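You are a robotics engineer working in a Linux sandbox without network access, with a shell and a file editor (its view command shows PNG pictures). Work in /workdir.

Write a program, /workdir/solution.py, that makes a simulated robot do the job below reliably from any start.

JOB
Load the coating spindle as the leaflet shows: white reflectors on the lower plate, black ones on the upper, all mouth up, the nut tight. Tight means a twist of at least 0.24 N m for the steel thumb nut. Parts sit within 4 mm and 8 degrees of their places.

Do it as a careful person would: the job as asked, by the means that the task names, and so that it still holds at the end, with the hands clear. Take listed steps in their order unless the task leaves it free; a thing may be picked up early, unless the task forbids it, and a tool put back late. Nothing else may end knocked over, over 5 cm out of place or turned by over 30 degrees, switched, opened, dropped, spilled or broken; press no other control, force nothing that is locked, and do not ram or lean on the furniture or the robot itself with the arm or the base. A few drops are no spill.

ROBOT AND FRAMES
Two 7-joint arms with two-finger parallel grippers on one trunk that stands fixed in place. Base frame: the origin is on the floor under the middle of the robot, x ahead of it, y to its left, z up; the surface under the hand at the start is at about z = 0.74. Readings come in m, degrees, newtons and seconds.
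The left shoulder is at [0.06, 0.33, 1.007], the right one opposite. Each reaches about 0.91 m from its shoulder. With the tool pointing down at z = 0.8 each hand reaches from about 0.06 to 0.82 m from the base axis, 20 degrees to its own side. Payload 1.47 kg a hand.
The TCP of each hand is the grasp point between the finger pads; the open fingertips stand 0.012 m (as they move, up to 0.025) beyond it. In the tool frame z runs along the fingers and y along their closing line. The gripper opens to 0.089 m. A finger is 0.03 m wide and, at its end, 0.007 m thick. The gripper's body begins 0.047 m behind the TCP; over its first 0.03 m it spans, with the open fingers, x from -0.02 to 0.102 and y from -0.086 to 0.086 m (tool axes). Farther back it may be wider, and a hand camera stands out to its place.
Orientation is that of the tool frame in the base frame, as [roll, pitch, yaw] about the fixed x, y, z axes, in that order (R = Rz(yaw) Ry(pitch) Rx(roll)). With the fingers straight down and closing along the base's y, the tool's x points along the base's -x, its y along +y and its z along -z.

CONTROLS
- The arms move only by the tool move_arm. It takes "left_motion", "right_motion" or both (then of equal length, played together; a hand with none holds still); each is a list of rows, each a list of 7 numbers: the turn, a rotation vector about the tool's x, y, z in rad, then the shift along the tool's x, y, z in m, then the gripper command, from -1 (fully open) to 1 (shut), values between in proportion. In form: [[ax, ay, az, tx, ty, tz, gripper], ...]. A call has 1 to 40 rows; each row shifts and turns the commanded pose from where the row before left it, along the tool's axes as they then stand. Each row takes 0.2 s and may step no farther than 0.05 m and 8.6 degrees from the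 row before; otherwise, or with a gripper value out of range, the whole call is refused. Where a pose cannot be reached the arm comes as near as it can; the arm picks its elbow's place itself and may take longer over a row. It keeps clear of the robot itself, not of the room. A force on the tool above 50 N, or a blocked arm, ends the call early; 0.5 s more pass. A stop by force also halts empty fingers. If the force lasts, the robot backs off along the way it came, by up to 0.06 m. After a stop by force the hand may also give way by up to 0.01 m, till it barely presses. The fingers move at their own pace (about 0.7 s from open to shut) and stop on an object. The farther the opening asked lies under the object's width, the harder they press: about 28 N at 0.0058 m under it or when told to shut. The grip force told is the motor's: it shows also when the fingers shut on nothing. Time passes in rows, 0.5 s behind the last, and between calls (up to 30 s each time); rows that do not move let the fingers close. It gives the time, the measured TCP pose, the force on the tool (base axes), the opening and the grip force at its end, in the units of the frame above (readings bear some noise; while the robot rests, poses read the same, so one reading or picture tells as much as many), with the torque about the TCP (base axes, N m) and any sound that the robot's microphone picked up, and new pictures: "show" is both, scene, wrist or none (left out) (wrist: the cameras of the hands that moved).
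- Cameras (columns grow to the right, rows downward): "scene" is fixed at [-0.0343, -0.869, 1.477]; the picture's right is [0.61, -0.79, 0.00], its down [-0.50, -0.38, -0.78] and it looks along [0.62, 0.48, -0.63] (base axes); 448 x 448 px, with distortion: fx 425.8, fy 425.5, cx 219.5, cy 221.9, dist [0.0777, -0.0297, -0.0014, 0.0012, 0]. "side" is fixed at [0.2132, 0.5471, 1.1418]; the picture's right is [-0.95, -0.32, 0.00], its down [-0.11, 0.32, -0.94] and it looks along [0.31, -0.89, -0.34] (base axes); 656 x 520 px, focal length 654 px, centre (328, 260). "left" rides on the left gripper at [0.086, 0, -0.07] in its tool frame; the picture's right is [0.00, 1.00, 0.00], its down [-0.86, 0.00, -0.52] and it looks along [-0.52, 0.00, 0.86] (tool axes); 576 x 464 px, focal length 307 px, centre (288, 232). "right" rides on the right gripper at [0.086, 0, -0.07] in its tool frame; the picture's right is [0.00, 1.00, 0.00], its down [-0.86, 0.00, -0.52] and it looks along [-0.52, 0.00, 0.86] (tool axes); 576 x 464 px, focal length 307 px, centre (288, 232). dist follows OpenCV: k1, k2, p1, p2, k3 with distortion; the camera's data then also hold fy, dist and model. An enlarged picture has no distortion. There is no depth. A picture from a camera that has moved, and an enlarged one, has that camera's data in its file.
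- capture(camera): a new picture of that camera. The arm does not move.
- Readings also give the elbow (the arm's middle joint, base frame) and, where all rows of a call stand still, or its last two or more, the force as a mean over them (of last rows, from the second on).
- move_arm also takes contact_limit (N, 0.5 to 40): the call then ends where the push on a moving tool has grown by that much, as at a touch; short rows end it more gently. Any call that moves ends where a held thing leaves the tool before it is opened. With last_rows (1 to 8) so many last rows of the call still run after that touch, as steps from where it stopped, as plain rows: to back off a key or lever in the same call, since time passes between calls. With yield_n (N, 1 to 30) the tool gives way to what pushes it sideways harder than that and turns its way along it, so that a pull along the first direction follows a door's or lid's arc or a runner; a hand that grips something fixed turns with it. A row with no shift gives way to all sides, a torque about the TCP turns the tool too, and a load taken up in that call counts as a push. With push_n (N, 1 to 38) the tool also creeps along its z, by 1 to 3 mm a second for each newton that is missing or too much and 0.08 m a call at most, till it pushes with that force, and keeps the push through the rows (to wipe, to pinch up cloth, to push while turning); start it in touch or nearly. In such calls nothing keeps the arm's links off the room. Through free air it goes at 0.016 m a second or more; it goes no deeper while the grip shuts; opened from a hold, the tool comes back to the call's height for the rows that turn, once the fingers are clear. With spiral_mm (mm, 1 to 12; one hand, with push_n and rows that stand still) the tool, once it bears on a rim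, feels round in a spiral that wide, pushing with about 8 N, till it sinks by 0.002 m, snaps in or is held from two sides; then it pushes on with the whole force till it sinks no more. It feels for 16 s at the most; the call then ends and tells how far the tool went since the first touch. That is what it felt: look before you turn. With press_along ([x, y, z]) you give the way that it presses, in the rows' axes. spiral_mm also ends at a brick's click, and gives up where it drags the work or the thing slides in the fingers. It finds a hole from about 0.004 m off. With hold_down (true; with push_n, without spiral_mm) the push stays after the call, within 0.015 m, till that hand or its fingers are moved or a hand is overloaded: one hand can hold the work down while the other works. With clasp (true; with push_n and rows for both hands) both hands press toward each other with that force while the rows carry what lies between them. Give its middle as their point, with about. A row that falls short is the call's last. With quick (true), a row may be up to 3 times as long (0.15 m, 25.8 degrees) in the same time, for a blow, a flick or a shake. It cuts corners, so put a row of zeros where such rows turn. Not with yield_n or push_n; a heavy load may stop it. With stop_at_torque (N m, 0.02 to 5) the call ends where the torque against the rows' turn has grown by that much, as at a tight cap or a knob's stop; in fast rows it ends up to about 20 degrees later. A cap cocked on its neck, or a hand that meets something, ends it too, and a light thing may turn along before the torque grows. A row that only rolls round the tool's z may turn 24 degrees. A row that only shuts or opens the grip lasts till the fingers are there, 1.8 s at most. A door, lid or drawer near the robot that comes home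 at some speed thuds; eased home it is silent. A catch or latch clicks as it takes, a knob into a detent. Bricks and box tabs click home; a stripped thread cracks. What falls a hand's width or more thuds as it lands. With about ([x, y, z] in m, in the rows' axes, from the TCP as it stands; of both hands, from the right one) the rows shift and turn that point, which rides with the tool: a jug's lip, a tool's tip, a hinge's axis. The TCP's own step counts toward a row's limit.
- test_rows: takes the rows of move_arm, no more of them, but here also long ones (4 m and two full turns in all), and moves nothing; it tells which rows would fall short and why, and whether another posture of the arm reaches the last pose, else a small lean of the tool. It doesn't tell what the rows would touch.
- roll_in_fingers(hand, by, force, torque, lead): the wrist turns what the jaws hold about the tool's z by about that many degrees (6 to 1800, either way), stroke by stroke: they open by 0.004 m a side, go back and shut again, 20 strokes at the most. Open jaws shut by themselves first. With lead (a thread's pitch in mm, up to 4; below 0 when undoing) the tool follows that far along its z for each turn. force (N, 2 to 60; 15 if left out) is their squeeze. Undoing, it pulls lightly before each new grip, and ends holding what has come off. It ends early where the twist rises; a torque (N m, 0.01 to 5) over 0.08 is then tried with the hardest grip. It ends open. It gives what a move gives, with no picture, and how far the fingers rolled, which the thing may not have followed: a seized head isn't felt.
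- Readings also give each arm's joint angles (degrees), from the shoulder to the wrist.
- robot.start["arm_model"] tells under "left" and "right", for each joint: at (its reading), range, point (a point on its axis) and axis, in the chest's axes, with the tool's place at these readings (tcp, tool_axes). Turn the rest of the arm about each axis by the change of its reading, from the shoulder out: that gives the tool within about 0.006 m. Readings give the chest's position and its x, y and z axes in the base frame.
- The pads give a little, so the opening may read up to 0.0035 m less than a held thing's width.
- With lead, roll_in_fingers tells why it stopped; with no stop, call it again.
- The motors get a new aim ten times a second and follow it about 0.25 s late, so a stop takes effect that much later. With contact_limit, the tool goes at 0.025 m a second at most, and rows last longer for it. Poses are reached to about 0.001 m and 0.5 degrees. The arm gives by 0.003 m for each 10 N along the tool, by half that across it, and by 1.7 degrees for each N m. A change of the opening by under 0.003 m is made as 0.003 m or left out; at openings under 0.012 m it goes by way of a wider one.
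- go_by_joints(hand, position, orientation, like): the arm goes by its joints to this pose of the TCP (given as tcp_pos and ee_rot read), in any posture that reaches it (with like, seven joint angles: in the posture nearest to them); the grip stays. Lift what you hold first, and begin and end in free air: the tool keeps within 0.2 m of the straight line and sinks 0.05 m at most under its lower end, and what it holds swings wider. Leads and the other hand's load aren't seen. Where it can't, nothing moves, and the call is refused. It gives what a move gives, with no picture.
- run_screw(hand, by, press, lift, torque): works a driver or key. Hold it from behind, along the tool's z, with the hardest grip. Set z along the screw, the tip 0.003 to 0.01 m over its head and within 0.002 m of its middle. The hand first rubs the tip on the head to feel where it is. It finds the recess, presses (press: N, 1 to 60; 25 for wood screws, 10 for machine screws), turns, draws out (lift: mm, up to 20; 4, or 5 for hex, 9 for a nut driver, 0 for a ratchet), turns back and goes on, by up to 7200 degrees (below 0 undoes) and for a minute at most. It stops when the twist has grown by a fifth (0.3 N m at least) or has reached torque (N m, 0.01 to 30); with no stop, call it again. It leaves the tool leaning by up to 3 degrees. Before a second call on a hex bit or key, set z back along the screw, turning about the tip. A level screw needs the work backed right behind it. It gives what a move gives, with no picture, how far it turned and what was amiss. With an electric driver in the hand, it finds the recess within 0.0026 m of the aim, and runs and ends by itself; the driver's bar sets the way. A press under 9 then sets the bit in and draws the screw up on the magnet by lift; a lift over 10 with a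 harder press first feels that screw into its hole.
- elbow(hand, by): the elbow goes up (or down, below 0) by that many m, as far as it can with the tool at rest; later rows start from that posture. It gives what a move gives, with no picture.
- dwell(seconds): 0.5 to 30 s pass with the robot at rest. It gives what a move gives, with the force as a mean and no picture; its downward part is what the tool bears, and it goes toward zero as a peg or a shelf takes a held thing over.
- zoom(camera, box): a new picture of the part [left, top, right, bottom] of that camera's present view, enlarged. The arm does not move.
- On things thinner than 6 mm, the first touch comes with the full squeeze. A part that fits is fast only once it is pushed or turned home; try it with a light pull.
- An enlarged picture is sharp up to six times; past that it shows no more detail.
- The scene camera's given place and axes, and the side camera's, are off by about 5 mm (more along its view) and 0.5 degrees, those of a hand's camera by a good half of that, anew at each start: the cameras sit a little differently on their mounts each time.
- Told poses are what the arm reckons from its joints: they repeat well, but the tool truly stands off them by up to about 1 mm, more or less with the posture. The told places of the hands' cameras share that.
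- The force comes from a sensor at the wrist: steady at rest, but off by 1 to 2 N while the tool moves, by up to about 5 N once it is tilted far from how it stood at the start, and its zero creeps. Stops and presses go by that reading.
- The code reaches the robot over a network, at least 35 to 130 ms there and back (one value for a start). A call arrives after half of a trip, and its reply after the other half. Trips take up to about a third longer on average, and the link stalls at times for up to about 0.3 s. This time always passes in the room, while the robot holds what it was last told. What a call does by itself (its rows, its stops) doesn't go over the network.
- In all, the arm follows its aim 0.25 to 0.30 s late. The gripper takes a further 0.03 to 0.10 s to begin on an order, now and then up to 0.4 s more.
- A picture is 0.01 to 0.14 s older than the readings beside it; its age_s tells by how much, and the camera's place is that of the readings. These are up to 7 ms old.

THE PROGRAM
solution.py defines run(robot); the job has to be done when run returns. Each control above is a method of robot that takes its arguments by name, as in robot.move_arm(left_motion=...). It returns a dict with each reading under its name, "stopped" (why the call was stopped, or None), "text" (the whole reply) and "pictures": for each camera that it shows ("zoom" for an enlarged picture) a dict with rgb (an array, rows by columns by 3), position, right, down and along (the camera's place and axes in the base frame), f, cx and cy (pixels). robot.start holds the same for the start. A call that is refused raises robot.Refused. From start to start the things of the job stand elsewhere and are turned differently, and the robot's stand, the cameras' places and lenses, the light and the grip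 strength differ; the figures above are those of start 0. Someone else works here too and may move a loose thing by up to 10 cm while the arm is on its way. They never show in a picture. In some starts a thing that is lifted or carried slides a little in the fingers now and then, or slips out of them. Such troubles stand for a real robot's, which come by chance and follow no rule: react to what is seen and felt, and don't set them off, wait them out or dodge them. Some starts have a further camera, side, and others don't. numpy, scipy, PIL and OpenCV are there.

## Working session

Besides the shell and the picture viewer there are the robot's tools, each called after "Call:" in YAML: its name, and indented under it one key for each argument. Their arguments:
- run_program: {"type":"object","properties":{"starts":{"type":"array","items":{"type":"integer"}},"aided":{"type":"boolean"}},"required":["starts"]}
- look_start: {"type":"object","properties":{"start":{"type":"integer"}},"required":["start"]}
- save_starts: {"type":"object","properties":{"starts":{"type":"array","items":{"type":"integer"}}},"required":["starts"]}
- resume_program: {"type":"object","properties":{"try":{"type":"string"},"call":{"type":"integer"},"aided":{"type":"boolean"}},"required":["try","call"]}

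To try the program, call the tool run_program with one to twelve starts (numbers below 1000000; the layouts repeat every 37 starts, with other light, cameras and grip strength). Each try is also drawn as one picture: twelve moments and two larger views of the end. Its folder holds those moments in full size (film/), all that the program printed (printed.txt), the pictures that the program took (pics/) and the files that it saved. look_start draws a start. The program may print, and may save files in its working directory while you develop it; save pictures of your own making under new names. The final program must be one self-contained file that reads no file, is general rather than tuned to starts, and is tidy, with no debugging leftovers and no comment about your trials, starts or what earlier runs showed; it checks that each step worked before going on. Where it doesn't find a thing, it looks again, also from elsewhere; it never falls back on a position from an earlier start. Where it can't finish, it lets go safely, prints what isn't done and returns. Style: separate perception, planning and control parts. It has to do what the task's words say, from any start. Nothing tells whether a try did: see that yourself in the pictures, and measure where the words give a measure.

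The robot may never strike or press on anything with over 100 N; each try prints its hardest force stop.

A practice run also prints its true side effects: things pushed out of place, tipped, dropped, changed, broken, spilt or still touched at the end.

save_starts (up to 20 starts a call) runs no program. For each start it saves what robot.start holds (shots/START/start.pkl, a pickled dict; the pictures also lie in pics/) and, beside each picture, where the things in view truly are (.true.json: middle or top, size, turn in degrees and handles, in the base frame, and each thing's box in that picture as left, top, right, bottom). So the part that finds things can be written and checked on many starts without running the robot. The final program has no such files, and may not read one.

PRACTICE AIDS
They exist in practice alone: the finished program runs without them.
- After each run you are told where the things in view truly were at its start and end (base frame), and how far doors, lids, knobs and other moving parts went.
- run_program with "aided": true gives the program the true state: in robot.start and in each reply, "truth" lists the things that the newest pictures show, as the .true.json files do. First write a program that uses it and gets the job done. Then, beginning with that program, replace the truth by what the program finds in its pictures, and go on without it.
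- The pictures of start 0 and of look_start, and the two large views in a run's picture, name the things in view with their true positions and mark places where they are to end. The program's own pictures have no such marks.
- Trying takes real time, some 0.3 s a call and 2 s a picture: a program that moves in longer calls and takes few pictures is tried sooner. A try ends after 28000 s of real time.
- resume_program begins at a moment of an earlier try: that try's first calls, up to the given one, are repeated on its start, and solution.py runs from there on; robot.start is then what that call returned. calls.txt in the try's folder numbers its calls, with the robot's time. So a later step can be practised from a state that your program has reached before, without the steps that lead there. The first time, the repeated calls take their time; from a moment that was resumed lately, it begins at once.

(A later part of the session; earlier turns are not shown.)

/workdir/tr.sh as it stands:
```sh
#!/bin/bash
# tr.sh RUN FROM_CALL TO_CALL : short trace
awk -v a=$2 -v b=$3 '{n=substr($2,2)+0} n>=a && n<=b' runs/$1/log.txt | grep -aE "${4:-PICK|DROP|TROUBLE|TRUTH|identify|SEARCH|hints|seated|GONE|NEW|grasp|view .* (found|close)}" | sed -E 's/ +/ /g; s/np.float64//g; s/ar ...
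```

```bash
cd /workdir && ./tr.sh 034_start130 0 2000 | cut -c1-150 | head -120; cat src/e_arm.py
```

```text
 18.8 #14 NEW black r. [ 480.6 -618.05 740. ] 0.58 []
 18.8 #14 NEW brass spacer [ 544.98 -557.03 740. ] 0.50 []
 18.8 #14 NEW white r. [ 350.85 -401.03 740. ] 0.47 []
 18.8 #14 NEW black r. [ 454.03 -545.06 740. ] 0.45 []
 18.8 #14 NEW brass spacer [ 416.67 -613.61 740. ] 0.41 []
 18.8 #14 NEW black r. [ 733.61 -380.41 740. ] 0.47 []
 18.8 #14 NEW tier plate [ 690.86 -588.92 740. ] 0.46 []
 18.8 #14 NEW tier plate [ 695.94 -214.14 740. ] 0.46 []
 18.8 #14 NEW lot ring [605.16 12.68 740. ] 0.59 []
 18.8 #14 NEW shield disc [736.92 19.05 740. ] 0.35 []
 18.8 #14 NEW white r. [483.6 -64.41 740. ] 0.58 []
 18.8 #14 NEW white r. [ 556.47 -176.48 740. ] 0.54 []
 18.8 #14 NEW white r. [ 414.16 -161.14 740. ] 0.51 []
 18.8 #14 NEW thumb nut [ 491.29 -272.2 740. ] 0.65 []
 18.8 #14 NEW black r. [ 457.56 -367.44 740. ] 0.56 []
 43.8 #26 PICK tier plate [ 694.4 -210.35 740. ] lean 0.00 [45. 35. 0.] [51.59 35. 0. ] loads True 9.30
 58.3 #33 grasp tier plate w 25.60 19.20 [0.1, 1.1, 0.9]
 59.6 #34 TRUTH tier plate [ 695. -211. 806.] yaw -97.00 tilt 0 
 60.8 #35 TRUTH tier plate [ 665. -298. 912.] yaw -94.00 tilt 0 
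 61.8 #36 TRUTH tier plate [ 645. -335. 924.] yaw -93.00 tilt 0 
 62.8 #37 TRUTH tier plate [ 611. -390. 925.] yaw -90.00 tilt 0 
 63.6 #38 TRUTH tier plate [ 611. -390. 919.] yaw -90.00 tilt 0 
 66.0 #43 TRUTH tier plate [ 610. -390. 908.] yaw -90.00 tilt 1 
 72.8 #44 TRUTH tier plate [ 610. -390. 770.] yaw -90.00 tilt 0 
 75.0 #47 view 18 seated tier plate
 75.0 #47 seated [ 0.4 0.23 -0. ] -0.30 0.46 275
 75.0 #47 PICK brass spacer [ 547.11 -557.89 740. ] lean 0.00 [-25. 44. 0.] [-15. 44. 0.] loads True 8.66
 89.5 #56 grasp brass spacer w 24.00 19.10 [-0.1, 0.6, -0.5]
 90.8 #57 TRUTH brass spacer [ 548. -558. 805.] yaw -146.00 tilt 0 
 92.7 #58 TRUTH brass spacer [ 591. -463. 888.] yaw -140.00 tilt 0 
 97.2 #59 TRUTH brass spacer [ 602. -427. 919.] yaw -138.00 tilt 0 
 98.2 #60 TRUTH brass spacer [ 611. -389. 922.] yaw -136.00 tilt 0 
 99.0 #61 TRUTH brass spacer [ 610. -390. 917.] yaw -136.00 tilt 0 
 100.9 #64 TRUTH brass spacer [ 610. -390. 906.] yaw -136.00 tilt 0 
 106.1 #65 TRUTH brass spacer [ 610. -389. 794.] yaw -136.00 tilt 0 
 108.4 #68 view 21 seated brass spacer
 108.4 #68 seated [-0.25 0.62 -0. ] -2.24 0.50 86
 108.4 #68 PICK white r. [ 555.08 -178.11 740. ] lean 0.00 [15. -0. 0.] [15. -0. 0.] loads True 1.67
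 123.1 #78 grasp white r. w 51.50 18.90 [-0.3, 0.1, -0.2]
 124.4 #79 TRUTH white r. [ 555. -178. 809.] yaw 79.00 tilt 0 
 125.7 #80 TRUTH white r. [ 641. -352. 927.] yaw 79.00 tilt 0 
 127.4 #81 TRUTH white r. [ 641. -353. 825.] yaw 79.00 tilt 0 
 128.7 #84 TRUTH white r. [ 650. -350. 825.] yaw 79.00 tilt 1 
 129.7 #85 TRUTH white r. [ 650. -350. 798.] yaw 79.00 tilt 1 
 131.0 #86 TRUTH white r. [ 650. -350. 785.] yaw 79.00 tilt 0 
 133.3 #89 view 25 seated white r.
 133.3 #89 seated [-0.21 -0.31 0. ] -3.03 0.54 227
 133.3 #89 PICK white r. [ 411.73 -163.75 740. ] lean 0.00 [25. -0. 0.] [-15. -0. 0.] loads True 1.55
 142.3 #94 grasp white r. w 51.50 18.50 [-0.2, 0.2, -0.2]
 143.6 #95 TRUTH white r. [ 411. -163. 809.] yaw -32.00 tilt 0 
 145.2 #96 TRUTH white r. [ 592. -326. 919.] yaw -60.00 tilt 0 
 146.5 #97 TRUTH white r. [ 641. -428. 927.] yaw -72.00 tilt 0 
 148.2 #98 TRUTH white r. [ 641. -427. 825.] yaw -72.00 tilt 0 
 149.3 #101 TRUTH white r. [ 650. -429. 825.] yaw -72.00 tilt 0 
 150.3 #102 TRUTH white r. [ 650. -429. 798.] yaw -72.00 tilt 0 
 152.4 #104 TRUTH white r. [ 650. -429. 785.] yaw -72.00 tilt 0 
 154.7 #107 view 29 seated white r.
 154.7 #107 seated [0.03 1.3 0. ] 0.85 0.50 229
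 154.7 #107 PICK white r. [480.99 -65.6 740. ] lean 0.00 [30. -0. 0.] [-15. -0. 0.] loads True 1.63
 165.7 #113 grasp white r. w 50.90 18.40 [0.2, 0.6, 1.6]
 166.9 #114 TRUTH white r. [480. -66. 810.] yaw 69.00 tilt 0 
 169.3 #115 TRUTH white r. [ 551. -343. 834.] yaw 25.00 tilt 0 
 170.1 #116 TRUTH white r. [ 552. -344. 809.] yaw 25.00 tilt 0 
 171.5 #119 TRUTH white r. [ 571. -350. 809.] yaw 25.00 tilt 0 
 173.1 #120 TRUTH white r. [ 570. -351. 797.] yaw 25.00 tilt 1 
 178.0 #125 TRUTH white r. [ 571. -351. 785.] yaw 25.00 tilt 0 
 180.3 #128 view 33 seated white r.
 180.3 #128 seated [ 0.1 -0.7 0. ] 0.09 0.59 228
 180.3 #128 PICK white r. [ 351.1 -402.48 740. ] lean 0.00 [-15. -0. 0.] [15. -0. 0.] loads True 3.03
 188.3 #133 grasp white r. w 51.50 18.70 [-0.3, 0.1, -0.2]
 189.5 #134 TRUTH white r. [ 351. -402. 809.] yaw -104.00 tilt 0 
 192.0 #135 TRUTH white r. [ 550. -435. 835.] yaw -69.00 tilt 0 
 192.9 #136 TRUTH white r. [ 550. -435. 811.] yaw -69.00 tilt 0 
 194.6 #141 TRUTH white r. [ 570. -430. 811.] yaw -69.00 tilt 0 
 195.5 #142 TRUTH white r. [ 570. -430. 799.] yaw -69.00 tilt 0 
 198.4 #145 TRUTH white r. [ 571. -430. 785.] yaw -69.00 tilt 0 
 201.5 #148 view 38 seated white r.
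 201.5 #148 seated [ 1.4 -0.37 0. ] -0.95 0.54 228
 206.8 #152 view 39 close
 211.2 #154 view 40 close
 213.2 #156 view 41 close
 213.2 #156 view 42 seated white r.
 213.2 #156 seated [-0.4 -0.57 0. ] -4.74 0.60 228
 213.2 #156 view 43 seated white r.
 213.2 #156 seated [-0.61 -0.08 0. ] 2.12 0.58 232
 213.2 #156 view 44 seated white r.
 213.2 #156 seated [-0.58 0.01 0. ] -3.94 0.57 231
 213.2 #156 view 45 seated white r.
 213.2 #156 seated [-0.79 0.53 0. ] -2.55 0.60 232
 213.2 #156 view 46 seated white r.
 213.2 #156 seated [-0.9 1.19 0. ] -5.62 0.62 229
 213.2 #156 view 47 seated white r.
 213.2 #156 seated [-0.94 1.24 0. ] -4.82 0.63 232
 213.2 #156 view 48 seated white r.
 213.2 #156 seated [ 0.67 -0.66 0. ] -4.04 0.61 230
 213.2 #156 view 49 seated white r.
 213.2 #156 seated [ 0.65 -0.28 0. ] -0.00 0.62 231
 213.2 #156 view 50 seated white r.
 213.2 #156 seated [ 0.55 -0.18 0. ] 0.25 0.64 229
 213.2 #156 view 51 seated white r.
 213.2 #156 seated [0.68 0.21 0. ] -4.53 0.50 228
 213.2 #156 view 52 seated white r.
 213.2 #156 seated [ 0.76 0.75 -0. ] -0.78 0.54 231
 213.2 #156 view 53 seated white r.
 213.2 #156 seated [0.73 0.84 0. ] 0.13 0.62 230
 213.2 #156 PICK tier plate [ 691.16 -586.18 740. ] lean 0.00 [ 0. 15. 0.] [-8.33 15. 0. ] loads True 6.16
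 227.0 #163 grasp tier plate w 25.60 19.50 [-0.2, 0.7, -0.3]
 228.4 #164 TRUTH tier plate [ 692. -586. 807.] yaw -82.00 tilt 0 
 229.9 #165 TRUTH white r. [ 571. -371. 789.] yaw 27.00 tilt 62 
 229.9 #165 TRUTH white r. [ 652. -439. 787.] yaw -80.00 tilt 34 
 229.9 #165 TRUTH tier plate [ 672. -517. 772.] yaw -81.00 tilt 23 
 230.8 #166 TRUTH white r. [ 566. -371. 787.] yaw 30.00 tilt 61 
 230.8 #166 TRUTH white r. [ 666. -495. 769.] yaw 89.00 tilt 180 
 230.8 #166 TRUTH tier plate [ 679. -545. 754.] yaw -81.00 tilt 0 
 230.8 #166 TROUBLE the tier plate has left the fingers
 235.0 #169 view 55 close
 239.3 #171 view 56 close
 241.2 #173 view 57 close
 241.2 #173 view 58 seated white r.
 241.2 #173 seated [-1.35 -0.29 0. ] -3.67 0.60 229


# ========================================================================================= control

class Trouble(Exception):
    """A step didn't go as planned; the job looks again and goes on from what it finds."""


class Arm:
    """One arm with its gripper and its camera."""

    def __init__(self, robot, side):
        self.robot, self.side = robot, side
        self.kinematics = Kinematics(robot.start, side)
        self.planner = Planner(self.kinematics)
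        self.mount_error = np.zeros(6)
        self.order = -1.0
        self.kind = self.width = self.in_hand = None
        self.note(robot.start)
        self.aim = self.pose
        self.lens = View(robot.start["pictures"][side], self.hand(), self.mount_error)
        self.mount = self.pose.inverse() @ self.lens.told

    def note(self, reply):
        def reading(name):
            return np.array(reply[f"{self.side}_{name}"], float)

        self.pose = Frame(reading("tcp_pos"), Rotation.from_euler("xyz", reading("ee_rot"), degrees=True).as_matrix())
        self.opening, self.moment = float(reading("width")), reading("moment")
        self.joints = np.radians(reading("joint angles"))

    def call(self, control, **arguments):
        try:
            reply = getattr(self.robot, control)(**arguments)
        except self.robot.Refused as refusal:
            raise Trouble(f"{control} was refused: {refusal}") from None
        if f"{self.side}_tcp_pos" in reply:
            self.note(reply)
        dbg_reply(self, reply) #DBG
        return reply

    def hand(self, pose=None):
        pose = pose or self.pose
        return Hand(pose, self.opening, Part(self.kind, pose @ self.in_hand) if self.kind else None)

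    def camera(self, pose=None):
        """The camera as it stands with the tool at that pose."""
        place = (pose or self.pose) @ self.mount @ ORIGIN.nudged(self.mount_error)
        return Camera(place, self.lens.f, self.lens.centre, self.lens.size, self.hand(pose))

    def look(self):
        picture = self.call("capture", camera=self.side)["pictures"][self.side]
        return View(picture, self.hand(), self.mount_error)

    def zoom(self, point, radius):
        """An enlarged picture of what lies within the radius of that point."""
        camera = self.camera()
        share = max(2 * radius * camera.scale(point) / camera.size[1], 1 / 6)
        if share > 0.8:
            return self.look()
        half = np.ceil(share * camera.size / 2)
        middle = np.clip(camera.project(point).round(), half, camera.size - half)
        box = np.r_[middle - half, middle + half].astype(int).tolist()
        picture = self.call("zoom", camera=self.side, box=box)["pictures"]["zoom"]
        return View(picture, self.hand(), self.mount_error)

    def run_rows(self, rows, **options):
        """Plays rows of six numbers with the present grip; tells why they were stopped, if they were."""
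        motion = [[*map(float, row), self.order] for row in rows]
        return self.call("move_arm", **{f"{self.side}_motion": motion}, **options)["stopped"]

    def play(self, goal, step, **options):
        """Leads the commanded pose straight to the goal; tells why the move was stopped, if it was."""
        start, stopped = self.aim, None
        count = int(max(np.linalg.norm(goal.p - start.p) / step, angle_between(goal, start) / 8)) + 1
        turning, shift = Rotation.from_matrix(start.R.T @ goal.R).as_rotvec() / count, start.local(goal.p) / count
        rows = [np.r_[turning, Rotation.from_rotvec(-i * turning).apply(shift)] for i in range(count)]
        while rows and not stopped:
            stopped, rows = self.run_rows(rows[:40], **options), rows[40:]
        self.aim = goal
        if stopped and "contact_limit" in options:
            way = goal.p - start.p
            self.aim = Frame(start.p + way * ((self.pose.p - start.p) @ way) / (way @ way + 1e-12), goal.R)
        elif stopped:
            self.come_to_rest()
        self.check_hold()
        return stopped

    def come_to_rest(self):
        """After a stop, takes the pose in which the arm settles as the commanded one."""
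        self.run_rows(np.zeros((1, 6)))
        self.aim = self.pose

    def holds(self, width):
        return -4.5 * MM < self.opening - width < 2 * MM

    def check_hold(self):
        if self.kind and not self.holds(self.width):
            kind, self.kind = self.kind, None
            raise Trouble(f"the {kind.name} has left the fingers")

    def move(self, goal, step=0.025):
        """Goes straight to the goal; an arm that lags is given a moment more."""
        for _ in range(2):
            if stopped := self.play(goal, step):
                raise Trouble(f"the arm was stopped: {stopped}")
            if np.linalg.norm(self.pose.p - goal.p) < 4 * MM:
                return
            dbg("   SHORT", rel(self.pose, goal)) #DBG
        self.aim = self.pose
        raise Trouble("the arm falls short of its aim")

    def settle(self, goal):
        """Moves to the pose and works off the play of the joints."""
        self.move(goal, step=0.02)
        for _ in range(4):
            miss = goal.p - self.pose.p
            dbg("   settle", rel(self.pose, goal)) #DBG
            if np.hypot(*miss[:2]) < 0.5 * MM:
                return
            self.move(self.aim.shifted(0.6 * miss * [1, 1, 0]))

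    def rise(self, by):
        self.move(self.aim.shifted(by * UP))

    def descend(self, height, beyond=0.0, way=UP):
        """Goes down slowly to that height and a little beyond, till something is in the way; tells if it got there."""
        before = np.inf
        while self.pose.p[2] < before - MM:
            before = self.pose.p[2]
            goal = self.aim.shifted((height - beyond - self.aim.p[2]) * way)
            self.play(goal, 0.005, contact_limit=6)
            dbg("   descend", (self.pose.p - goal.p - beyond * UP) * 1000, _LAST["ft_force"], _LAST["grip_force"], self.opening * 1000) #DBG
            if self.pose.p[2] < height + 1.5 * MM:
                return True
        return False

    def feel_for_hole(self):
        """Bears down lightly and feels round in a spiral till the held part sinks."""
        self.run_rows(np.zeros((5, 6)), push_n=8, spiral_mm=4, press_along=(-UP @ self.aim.R).tolist())
        self.aim = self.pose
        self.check_hold()

    def go_by_joints(self, pose, posture):
        """Goes to the pose in that posture; tells False if the robot finds no such way."""
        angles = Rotation.from_matrix(pose.R).as_euler("xyz", degrees=True)
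        try:
            stopped = self.call("go_by_joints", hand=self.side, position=pose.p.tolist(), orientation=angles.tolist(),
                                like=np.degrees(posture).tolist())["stopped"]
        except Trouble:
            dbg("      REFUSED", np.degrees(self.joints).round(), np.degrees(posture).round(), pose.p * 1000, angles) #DBG
            return False
        dbg("      leg", np.degrees(self.joints).round(), np.degrees(self.joints - posture).round()) #DBG
        self.aim = pose
        if stopped:
            self.come_to_rest()
        self.check_hold()
        if stopped:
            raise Trouble(f"the arm was stopped: {stopped}")
        return True

    def travel(self, scene, goal):
        """Goes up, over all that stands in the way, and down to the goal.

        Joint moves keep the elbow up; a short straight move bridges any place where none will do.
        """
        route = self.planner.route(scene, self.hand(), goal, -self.kinematics.sense * np.degrees(self.joints[6]))
        if route is None:
            raise Trouble("no free way was found")
        dbg("   travel", len(route.p), "top", route.top * 1000, "to", goal.p * 1000, np.array(attitude(goal.R))) #DBG
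        if route.p[0, 2] > self.pose.p[2] + 3 * MM:
            self.rise(route.p[0, 2] - self.aim.p[2])
        at, last = 0, len(route.p) - 1
        while at < last:
            ends = self.planner.leg_ends(scene, route, at, self.joints)
            reached = next((end for end in ends if self.go_by_joints(route.pose(end), route.q[end])), None)
            at = reached or min(at + 2, last)
            if reached is None:
                dbg("      straight to", at) #DBG
                self.move(route.pose(at))
        if self.aim.p[2] > goal.p[2] + MM:
            self.move(goal)

    def order_opening(self, opening):
        self.kind, self.order = None, float(np.clip(1 - 2 * opening / FULL_OPENING, -1, 1))
        self.run_rows(np.zeros((1, 6)))

    def open_to(self, opening):
        for _ in range(3):
            self.order_opening(opening)
            if abs(self.opening - opening) < 3.5 * MM:
                return
        raise Trouble("the fingers don't go to the opening asked")

    def open_in_free_air(self, scene, opening):
        """Rises clear of everything before it sets the empty fingers to the opening."""
        if abs(self.opening - opening) > 1.5 * MM:
            lift = scene.lift_over_all(self.pose.apply(hand_points(round(self.opening, 3), opening)), 0.012)
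            if lift > 0:
                self.rise(lift)
            self.open_to(opening)

    def grasp(self, part, width):
        """Shuts the fingers on the part, and checks that they have it."""
        self.width = width
        self.order_opening(width - 7 * MM)
        dbg("   grasp", part.kind.name, "w", self.opening * 1000, _LAST["grip_force"], _LAST["ft_force"]) #DBG
        if not self.holds(width):
            self.release()
            raise Trouble(f"the fingers missed the {part.kind.name}")
        self.kind, self.in_hand = part.kind, self.pose.inverse() @ part.pose

    def release(self):
        self.open_to(self.width + CLEARANCE)

    def roll(self, by, twist):
        """Turns the nut between the fingers down its thread, and ends open; tells whether it came to a stop."""
        stopped = self.call("roll_in_fingers", hand=self.side, by=by, torque=twist, lead=THREAD_PITCH)["stopped"]
        self.kind, self.aim, self.order = None, self.pose, 1 - 2 * self.opening / FULL_OPENING
        return bool(stopped)

    def twist(self, part, enough):
        """Turns the part clockwise with the hardest grip till the twist is enough; gives the most that it felt."""
        start, zero, most = self.aim, self.moment[2], 0.0
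        self.grasp(part, part.kind.width)
        self.order = 1.0
        try:
            while most < enough and angle_between(self.aim, start) < 30:
                self.move(Frame(self.aim.p, turn("z", -1.5) @ self.aim.R))
                most = max(most, self.moment[2] - zero)
                dbg("   twist", self.moment, zero) #DBG
        finally:
            self.release()
        self.move(start)
        return most
```

```bash
cd /workdir && ./tr.sh 034_start209 300 2000 | grep -v "view .* close" | grep -v seated | cut -c1-150 | head -70; echo; ./tr.sh 034_start130 166 2000 | grep -v "view .* close" | grep -v seated | cut -c1-170 | head -70
```

```text
 496.1 #302 TROUBLE the part that is needed can't be taken
 515.4 #314 identify [489.45 31.37 755.77] ('white r.', ([489.23, 31.36, 756.64]), 179, -16, (0.69))
 515.4 #314 view 102 found
 515.4 #314 PICK white r. [488.9 31.46 773.14] lean 178.81 [-14.57 61.19 -0.05] [ 75. -35. -0.] loads False 12.37
 528.2 #319 TRUTH white r. [ 372. -548. 756.] yaw 165.00 tilt 0 
 528.2 #319 TRUTH white r. [ 602. -631. 756.] yaw -104.00 tilt 0 
 528.2 #319 TRUTH shield disc [ 381. -674. 747.] yaw -95.00 tilt 0 
 528.2 #319 TRUTH lot ring [ 438. -383. 745.] yaw -29.00 tilt 0 
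 528.2 #319 grasp white r. w 51.30 20.80 [0.3, 0.6, -0.1]
 529.4 #320 TRUTH white r. [489. 31. 810.] yaw -95.00 tilt 180 
 533.7 #321 TRUTH white r. [489. 29. 819.] yaw -16.00 tilt 84 
 534.5 #322 TRUTH white r. [490. 30. 803.] yaw -16.00 tilt 84 
 537.8 #324 TRUTH white r. [493. 34. 758.] yaw -23.00 tilt 60 
 560.5 #338 identify [488.81 30.22 765.44] ('white r.', ([492.99, 34.41, 758.1 ]), 60, -105, (0.58))
 560.5 #338 view 109 found
 560.5 #338 PICK white r. [496.73 48.25 749.92] lean 60.29 [-98.19 -39.99 6.42] [ 5. 20. 0.] loads False 0.78
 571.8 #344 grasp white r. w 51.30 22.60 [0.4, 0.5, 0.0]
 573.1 #345 TRUTH white r. [492. 33. 823.] yaw -23.00 tilt 60 
 575.8 #346 TRUTH white r. [486. 28. 814.] yaw 59.00 tilt 9 
 577.7 #348 TRUTH white r. [489. 30. 794.] yaw 74.00 tilt 0 
 600.3 #364 identify [489.17 29.48 756.5 ] ('white r.', ([490.33, 30.72, 756.21]), 1, -100, (0.77))
 600.3 #364 view 116 found
 600.3 #364 PICK white r. [ 600.91 -630.29 740. ] lean 0.00 [-30. -0. 0.] [15. -0. 0.] loads True 1.66
 614.6 #371 grasp white r. w 49.90 18.00 [0.2, 0.7, -0.3]
 615.8 #372 TRUTH white r. [ 602. -631. 810.] yaw -104.00 tilt 0 
 617.9 #373 TRUTH white r. [ 652. -390. 927.] yaw -65.00 tilt 0 
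 619.6 #374 TRUTH white r. [ 651. -359. 885.] yaw -61.00 tilt 0 
 627.8 #384 PICK white r. [ 371.92 -546.66 740. ] lean 0.00 [-35. -0. 0.] [-75. -0. 0.] loads True 2.07
 641.4 #392 grasp white r. w 50.80 19.80 [0.0, 0.5, -0.2]
 642.8 #393 TRUTH white r. [ 371. -547. 810.] yaw 165.00 tilt 0 
 645.7 #394 TRUTH white r. [ 650. -429. 842.] yaw 125.00 tilt 0 
 647.3 #395 TRUTH white r. [ 650. -428. 824.] yaw 124.00 tilt 0 
 649.4 #399 TRUTH white r. [ 649. -429. 797.] yaw 124.00 tilt 0 
 650.6 #400 TRUTH white r. [ 650. -429. 784.] yaw 124.00 tilt 0 
 653.2 #403 PICK white r. [ 364.49 -172.47 740. ] lean 0.00 [25. -0. 0.] [-15. -0. 0.] loads True 1.63
 664.4 #410 grasp white r. w 51.30 25.40 [0.0, 0.6, -0.1]
 665.6 #411 TRUTH white r. [ 364. -171. 810.] yaw -161.00 tilt 0 
 667.8 #412 TRUTH white r. [ 550. -343. 834.] yaw 159.00 tilt 0 
 669.5 #413 TRUTH white r. [ 551. -344. 810.] yaw 159.00 tilt 0 
 670.5 #416 TRUTH white r. [ 569. -350. 810.] yaw 159.00 tilt 0 
 671.3 #417 TRUTH white r. [ 570. -350. 798.] yaw 159.00 tilt 0 
 673.4 #419 TRUTH white r. [ 570. -350. 785.] yaw 159.00 tilt 0 
 673.4 #419 TRUTH white r. [ 649. -428. 787.] yaw 124.00 tilt 1 
 675.6 #422 PICK white r. [490.1 30.73 740. ] lean 0.00 [40. -0. 0.] [15. -0. 0.] loads True 1.73
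 685.5 #427 grasp white r. w 51.60 24.90 [0.0, 0.7, -0.2]
 688.6 #429 TRUTH white r. [ 568. -377. 928.] yaw 53.00 tilt 0 
 689.7 #430 TRUTH white r. [ 552. -434. 833.] yaw 50.00 tilt 0 
 690.7 #431 TRUTH white r. [ 551. -435. 809.] yaw 50.00 tilt 0 
 691.8 #434 TRUTH white r. [ 570. -430. 809.] yaw 50.00 tilt 0 
 692.6 #435 TRUTH white r. [ 570. -430. 797.] yaw 50.00 tilt 0 
 693.8 #436 TRUTH white r. [ 648. -350. 787.] yaw -59.00 tilt 1 
 693.8 #436 TRUTH white r. [ 571. -430. 785.] yaw 50.00 tilt 0 
 707.3 #447 PICK tier plate [ 695.17 -209.25 740. ] lean 0.00 [-10. 15. 0.] [-3.37 15. 0. ] loads True 6.16
 720.2 #453 grasp tier plate w 26.10 25.40 [0.0, 0.6, -0.1]
 721.5 #454 TRUTH tier plate [ 694. -209. 806.] yaw -97.00 tilt 0 
 722.8 #455 TRUTH tier plate [ 665. -296. 912.] yaw -94.00 tilt 0 
 723.7 #456 TRUTH tier plate [ 639. -345. 924.] yaw -93.00 tilt 0 
 732.9 #463 TRUTH tier plate [ 610. -390. 819.] yaw -91.00 tilt 0 
 735.1 #466 PICK brass spacer [ 502.62 -669.65 740. ] lean 0.00 [-40. -0. 0.] [-5. -0. 0.] loads True 5.53
 747.5 #474 grasp brass spacer w 23.20 25.80 [-0.3, 0.5, -0.4]
 748.7 #475 TRUTH brass spacer [ 502. -670. 804.] yaw 157.00 tilt 0 
 756.0 #481 TRUTH brass spacer [ 611. -390. 843.] yaw -168.00 tilt 0 
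 758.6 #484 PICK black r. [ 563.41 -517.81 740. ] lean 0.00 [30. -0. 0.] [ 0. -0. 0.] loads True 1.96
 770.3 #491 grasp black r. w 49.90 17.80 [-0.6, 0.4, -0.1]
 772.1 #492 TRUTH black r. [ 563. -518. 809.] yaw 15.00 tilt 0 
 773.1 #493 TRUTH black r. [ 585. -486. 873.] yaw 9.00 tilt 0 
 774.3 #494 TRUTH black r. [ 619. -426. 927.] yaw -2.00 tilt 0 
 776.2 #495 TRUTH black r. [ 647. -361. 927.] yaw -13.00 tilt 0 
 778.0 #496 TRUTH black r. [ 650. -350. 891.] yaw -15.00 tilt 0 
 778.9 #497 TRUTH black r. [ 651. -349. 873.] yaw -15.00 tilt 0 

 230.8 #166 TRUTH white r. [ 566. -371. 787.] yaw 30.00 tilt 61 
 230.8 #166 TRUTH white r. [ 666. -495. 769.] yaw 89.00 tilt 180 
 230.8 #166 TRUTH tier plate [ 679. -545. 754.] yaw -81.00 tilt 0 
 230.8 #166 TROUBLE the tier plate has left the fingers
 241.2 #173 TROUBLE off peg white r.
 241.2 #173 TROUBLE off peg white r.
 241.2 #173 SEARCH ['tier plate', 'white r.']
 258.9 #181 NEW tier plate [ 679.11 -545.96 740. ] 0.52 []
 268.5 #185 hints [(0.3, ([ 650., -350.])), (0.12, ([ 779., -368.]))]
 279.1 #191 identify [ 649.85 -350.19 803. ] ('white r.', ([ 566.2 , -371.15, 786.73]), 61, -86, (0.42))
 300.9 #197 identify [ 778.57 -367.66 740. ] None
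 327.2 #210 TRUTH folded blue shorts [544. 468. 764.] yaw -89.00 tilt 0 
 334.4 #215 hints [(0.3, ([ 650., -350.])), (0.12, ([ 506., -648.])), (0.11, ([ 666., -464.])), (0.1, ([ 779., -374.]))]
 347.6 #221 identify [ 649.85 -350.19 803. ] ('white r.', ([ 566.18, -371.17, 786.28]), 61, -86, (0.42))
 347.6 #221 view 94 found
 371.8 #227 identify [ 506.07 -647.66 740. ] None
 383.9 #233 identify [ 666.07 -463.91 740. ] ('white r.', ([ 665.46, -495.72, 770.02]), 179, -23, (0.54))
 383.9 #233 view 101 found
 394.5 #239 identify [ 678.55 -545.76 753.5 ] ('tier plate', ([ 678.78, -545.71, 752.89]), 0, 45, (0.54))
 394.5 #239 view 105 found
 394.5 #239 PICK white r. [ 565.23 -356.8 778.24] lean 60.81 [-70.29 -7.75 21.89] [15. 50. 0.] loads False 1.24
 405.1 #244 grasp white r. w 51.20 18.80 [-0.4, 0.4, 0.3]
 406.9 #245 TRUTH white r. [ 566. -371. 918.] yaw 30.00 tilt 61 
 408.7 #246 TRUTH white r. [ 576. -283. 856.] yaw 92.00 tilt 25 
 411.9 #247 TRUTH white r. [ 576. -211. 810.] yaw 125.00 tilt 0 
 412.8 #248 TRUTH white r. [ 576. -211. 794.] yaw 125.00 tilt 0 
 415.0 #249 TRUTH white r. [ 577. -211. 757.] yaw 125.00 tilt 0 
 440.7 #265 identify [ 576.01 -211.48 756.5 ] ('white r.', ([ 576.42, -211.6 , 756.82]), 0, 171, (0.75))
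 440.7 #265 view 118 found
 440.7 #265 PICK tier plate [ 679.14 -545.65 740. ] lean 0.00 [-75. -0. 0.] [-40. -0. 0.] loads False 0.50
 458.4 #272 grasp tier plate w 25.60 19.40 [-0.5, 0.2, 1.5]
 459.8 #273 TRUTH white r. [ 666. -495. 836.] yaw 89.00 tilt 180 
 459.8 #273 TRUTH tier plate [ 679. -545. 820.] yaw -81.00 tilt 0 
 462.6 #274 TRUTH white r. [ 490. -703. 822.] yaw 124.00 tilt 180 
 462.6 #274 TRUTH tier plate [ 529. -736. 807.] yaw -46.00 tilt 0 
 464.2 #275 TRUTH white r. [ 489. -703. 806.] yaw 124.00 tilt 180 
 464.2 #275 TRUTH tier plate [ 528. -737. 790.] yaw -46.00 tilt 0 
 466.7 #276 TRUTH white r. [ 489. -703. 770.] yaw 124.00 tilt 180 
 466.7 #276 TRUTH tier plate [ 528. -737. 754.] yaw -46.00 tilt 0 
 479.1 #285 PICK white r. [ 665.17 -495.6 786.51] lean 178.93 [-92.42 -39.64 1.31] [75. 60. 0.] loads False 15.40
 489.2 #290 grasp white r. w 44.80 0.00 [-0.2, 0.4, 1.0]
 491.7 #292 TROUBLE the fingers missed the white r.
 514.1 #306 identify [ 665.46 -495.72 770.02] None
 514.1 #306 SEARCH ['white r.']
 542.9 #318 hints [(0.3, ([ 650., -350.])), (0.12, ([ 484., -398.])), (0.11, ([ 777., -369.])), (0.11, ([ 505., -289.])), (0.11, ([ 604., -240.])), (0.11, ([ 480., -576.]
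 554.7 #324 identify [ 649.85 -350.19 803. ] None
 579.9 #330 identify [ 483.57 -397.66 740. ] None
 592.6 #336 identify [ 777.32 -368.91 740. ] None
 603.0 #342 identify [ 504.82 -288.91 740. ] None
 615.8 #348 identify [ 603.57 -240.16 740. ] None
 627.6 #354 identify [ 479.82 -576.41 740. ] None
 664.2 #372 hints [(0.3, ([ 650., -350.])), (0.11, ([ 776., -369.])), (0.1, ([ 604., -238.]))]
 676.5 #378 identify [ 649.85 -350.19 803. ] None
 698.6 #384 identify [ 776.07 -368.91 740. ] None
 710.3 #390 identify [ 603.57 -237.66 740. ] None
 710.3 #390 SEARCH ['white r.']
 734.4 #402 hints [(0.3, ([ 650., -350.])), (0.12, ([ 434., -631.])), (0.11, ([ 520., -650.])), (0.11, ([ 601., -238.])), (0.1, ([ 777., -375.])), (0.1, ([ 476., -578.]))
 745.9 #408 identify [ 649.85 -350.19 803. ] None
 770.6 #414 identify [ 433.57 -631.41 740. ] None
 783.1 #420 identify [ 519.82 -650.16 740. ] ('white r.', ([ 483.47, -693.11, 766.36]), 128, -61, (0.33))
 797.2 #426 identify [ 601.07 -237.66 740. ] None
 808.0 #432 identify [ 777.32 -375.16 740. ] None
 818.3 #438 identify [ 476.07 -577.66 740. ] None
 856.5 #456 hints [(0.3, ([ 650., -350.])), (0.1, ([ 777., -374.]))]
 869.1 #462 identify [ 649.85 -350.19 803. ] None
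 893.1 #468 identify [ 777.32 -373.91 740. ] None
 893.1 #468 PICK white r. [ 576.43 -211.38 740. ] lean 0.00 [15. -0. 0.] [-75. -0. 0.] loads True 2.09
 903.7 #474 grasp white r. w 50.90 18.90 [-0.5, -0.1, 0.1]
 907.5 #476 TRUTH white r. [ 637. -358. 928.] yaw 59.00 tilt 0 
 908.7 #477 TRUTH white r. [ 649. -420. 928.] yaw 34.00 tilt 0 
```

```bash
cd /workdir; echo ------; cat x_drop.py; echo ------; cat x_miss.py; echo -----; cat sub.py; cat src/z_debug.py
```

```text
------


def run(robot):
    """practice harness: lets go of parts on the way"""
    job = Job(robot); arm, scene = job.arm, job.scene
    rng = np.random.default_rng(int(abs(sum(robot.start["right_joint angles"]) * 10) + robot.start["pictures"]["right"]["rgb"][::7, ::7].sum()))
    P = {PLATE: .25, SPACER: .4, WHITE: .3, BLACK: .3, SHIELD: .3, RING: .6, NUT: .6}
    todo = {i for i, (k, _) in enumerate(STEPS) if rng.random() < P[k]}
    line_up = job.line_up
    def dropping(move, sighted):
        n = len(scene.loaded)
        if n not in todo: return line_up(move, sighted)
        todo.remove(n)
        kind, seat = move.part.kind, move.seat
        mark, target = (PEG, seat) if kind.shape is REFLECTOR else (TIP, scene.spindle.pose)
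        entry = holding_pose(kind, arm.in_hand, seat, move.place).shifted((target.p[2] + mark.height - seat.p[2]) * UP)
        stand = sighted and arm.planner.sighting_pose(scene, arm.camera, entry, mark, target) or entry.shifted(0.015 * UP)
        route = arm.planner.route(scene, arm.hand(), stand, -arm.kinematics.sense * np.degrees(arm.joints[6]))
        mode = rng.choice(["route", "stand", "mid"], p=[.7, .2, .1])
        if mode == "route": arm.travel(scene, route.pose(int(len(route.p) * rng.uniform(0.2, 1))))
        else:
            arm.travel(scene, stand)
            if mode == "mid": arm.move(stand.shifted((entry.p - stand.p) * [1, 1, 0] * rng.uniform(.3, .9)))
        at = arm.hand().held.pose.p - scene.spindle.pose.p
        dbg("DROP", n, kind.name, mode, (at * 1000).round())
        w = arm.width
        arm.order_opening(w + 8 * MM); arm.order_opening(w - 7 * MM); arm.call("dwell", seconds=1.0); arm.look()
        raise Trouble("test drop")
    job.line_up = dropping
    job.run()
------


_line_up = Job.line_up
_tries = {}
def _bad_line_up(self, move, sighted):
    goal = _line_up(self, move, sighted)
    n = len(self.scene.loaded)
    _tries[n] = _tries.get(n, 0) + 1
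    if _tries[n] <= 2 and n in (0, 1, 2, 6, 8, 12, 13, 14):
        self.arm.move(self.arm.aim.shifted(0.003 * toward(70 * n)))
        dbg("MISAIM", move.part.kind.name, _tries[n])
    return goal
Job.line_up = _bad_line_up
_feel = Arm.feel_for_hole
def _log_feel(self):
    before = self.pose
    _feel(self)
    dbg("FELT", rel(self.pose, before))
Arm.feel_for_hole = _log_feel
-----
def sub(path, old, new):
    s=open(path).read(); assert s.count(old)==1, (path, s.count(old), old); open(path,'w').write(s.replace(old,new))
def between(path, a, b, new):
    s=open(path).read(); i=s.index(a); j=s.index(b,i) if b else len(s); open(path,'w').write(s[:i]+new+s[j:])


import pickle as _pickle, time as _time
np.set_printoptions(precision=2, suppress=True, linewidth=200)
_LOG = open("log.txt", "w"); _NOW = [0.0, 0]
def dbg(*a):
    print(f"{_NOW[0]:6.1f} #{_NOW[1]}", *[f"{x:.2f}" if isinstance(x, (float, np.floating)) else x for x in a], file=_LOG, flush=True)
_N = [0]
def dbg_view(view, tag, overlays=()):
    _N[0] += 1
    im = view.rgb[..., ::-1].copy()
    for shape, pose, colour in overlays:
        pts = pose.apply(visible_edges(view, shape, pose)[0])
        for u in view.project(pts): cv2.circle(im, tuple((u * 16).round().astype(int).tolist()), 14, colour, -1, cv2.LINE_AA, 4)
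    cv2.imwrite(f"v{_N[0]:03d}_{tag.replace(' ', '_')}.jpg", im)
    _pickle.dump(dict(png=cv2.imencode(".png", view.rgb)[1], told=(view.told.p, view.told.R), pose=(view.pose.p, view.pose.R), f=view.f, centre=view.centre,
                      hand=(view.hand.pose.p, view.hand.pose.R, view.hand.opening), over=[(o[1].p, o[1].R) for o in overlays], truth=_LAST.get('truth')), open(f"v{_N[0]:03d}.pkl", "wb"))
    dbg("   view", _N[0], tag)
def rel(a, b):
    return np.r_[(a.p - b.p) * 1000, np.degrees(Rotation.from_matrix(a.R @ b.R.T).as_rotvec())]
_LAST = {}; _TRUTH = {}
def dbg_reply(arm, reply):
    _NOW[:] = reply.get("t", _NOW[0]), _NOW[1] + 1
    for name in ("ft_force", "grip_force"): _LAST[name] = reply.get(f"{arm.side}_{name}", _LAST.get(name))
    extra = [l for l in reply.get("text", "").split("\n") if l and not l.startswith(("left_", "right_", "t:", "chest", "right joints", "left joints", "stops so far", "taken", "stopped in row")) and "has an f" not in l or l.startswith("stopped in row") and "as much as was asked" not in l]
    if extra and reply is not arm.robot.start: dbg("   TEXT", [e[:200] for e in extra])
    truth = reply.get("truth")
    _LAST["truth"] = truth
    for t in truth or []:
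        c = np.array(t["centre"]); known = _TRUTH.setdefault(t["name"], [])
        if not any(np.abs(c - k).max() < 0.0025 for k in known):
            known.append(c)
            if _NOW[0] > 50 or t["tilt"]: dbg("   TRUTH", t["name"], c * 1000, "yaw", t["yaw"], "tilt", t["tilt"], "from tcp", arm.pose.local(c) * 1000)


def dbg_state(job):
    sc = job.scene
    if not sc.spindle: return
    f = lambda p: (p.kind.name, p.pose.p.round(5).tolist(), Rotation.from_matrix(p.pose.R).as_rotvec().round(5).tolist())
    with open("state.txt", "a") as out:
        print(_NOW[1], repr(dict(spindle=f(sc.spindle), loaded=[f(p) for p in sc.loaded], loose=[f(p) for p in sc.loose], mount=job.arm.mount_error.tolist(),
              leaflet=(sc.leaflet.p.tolist(), sc.leaflet.yaw), order=job.arm.order, held=job.arm.kind and job.arm.kind.name)), file=out)
def dbg_restore(job, st, call):
    kinds = {k.name: k for k in KINDS}
    g = lambda t: Part(kinds[t[0]], Frame(np.array(t[1]), Rotation.from_rotvec(t[2]).as_matrix()), sure=True)
    sc = job.scene
    sc.spindle, sc.loaded, sc.loose = g(st["spindle"]), [g(t) for t in st["loaded"]], [g(t) for t in st["loose"]]
    sc.leaflet, sc.unseen = Frame(np.array(st["leaflet"][0]), turn("z", st["leaflet"][1])), REFLECTOR.height
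    job.arm.mount_error, job.arm.order, job.surveyed = np.array(st["mount"]), st["order"], True
    job.park_idle_arm = lambda: None
    _NOW[1] = call
```

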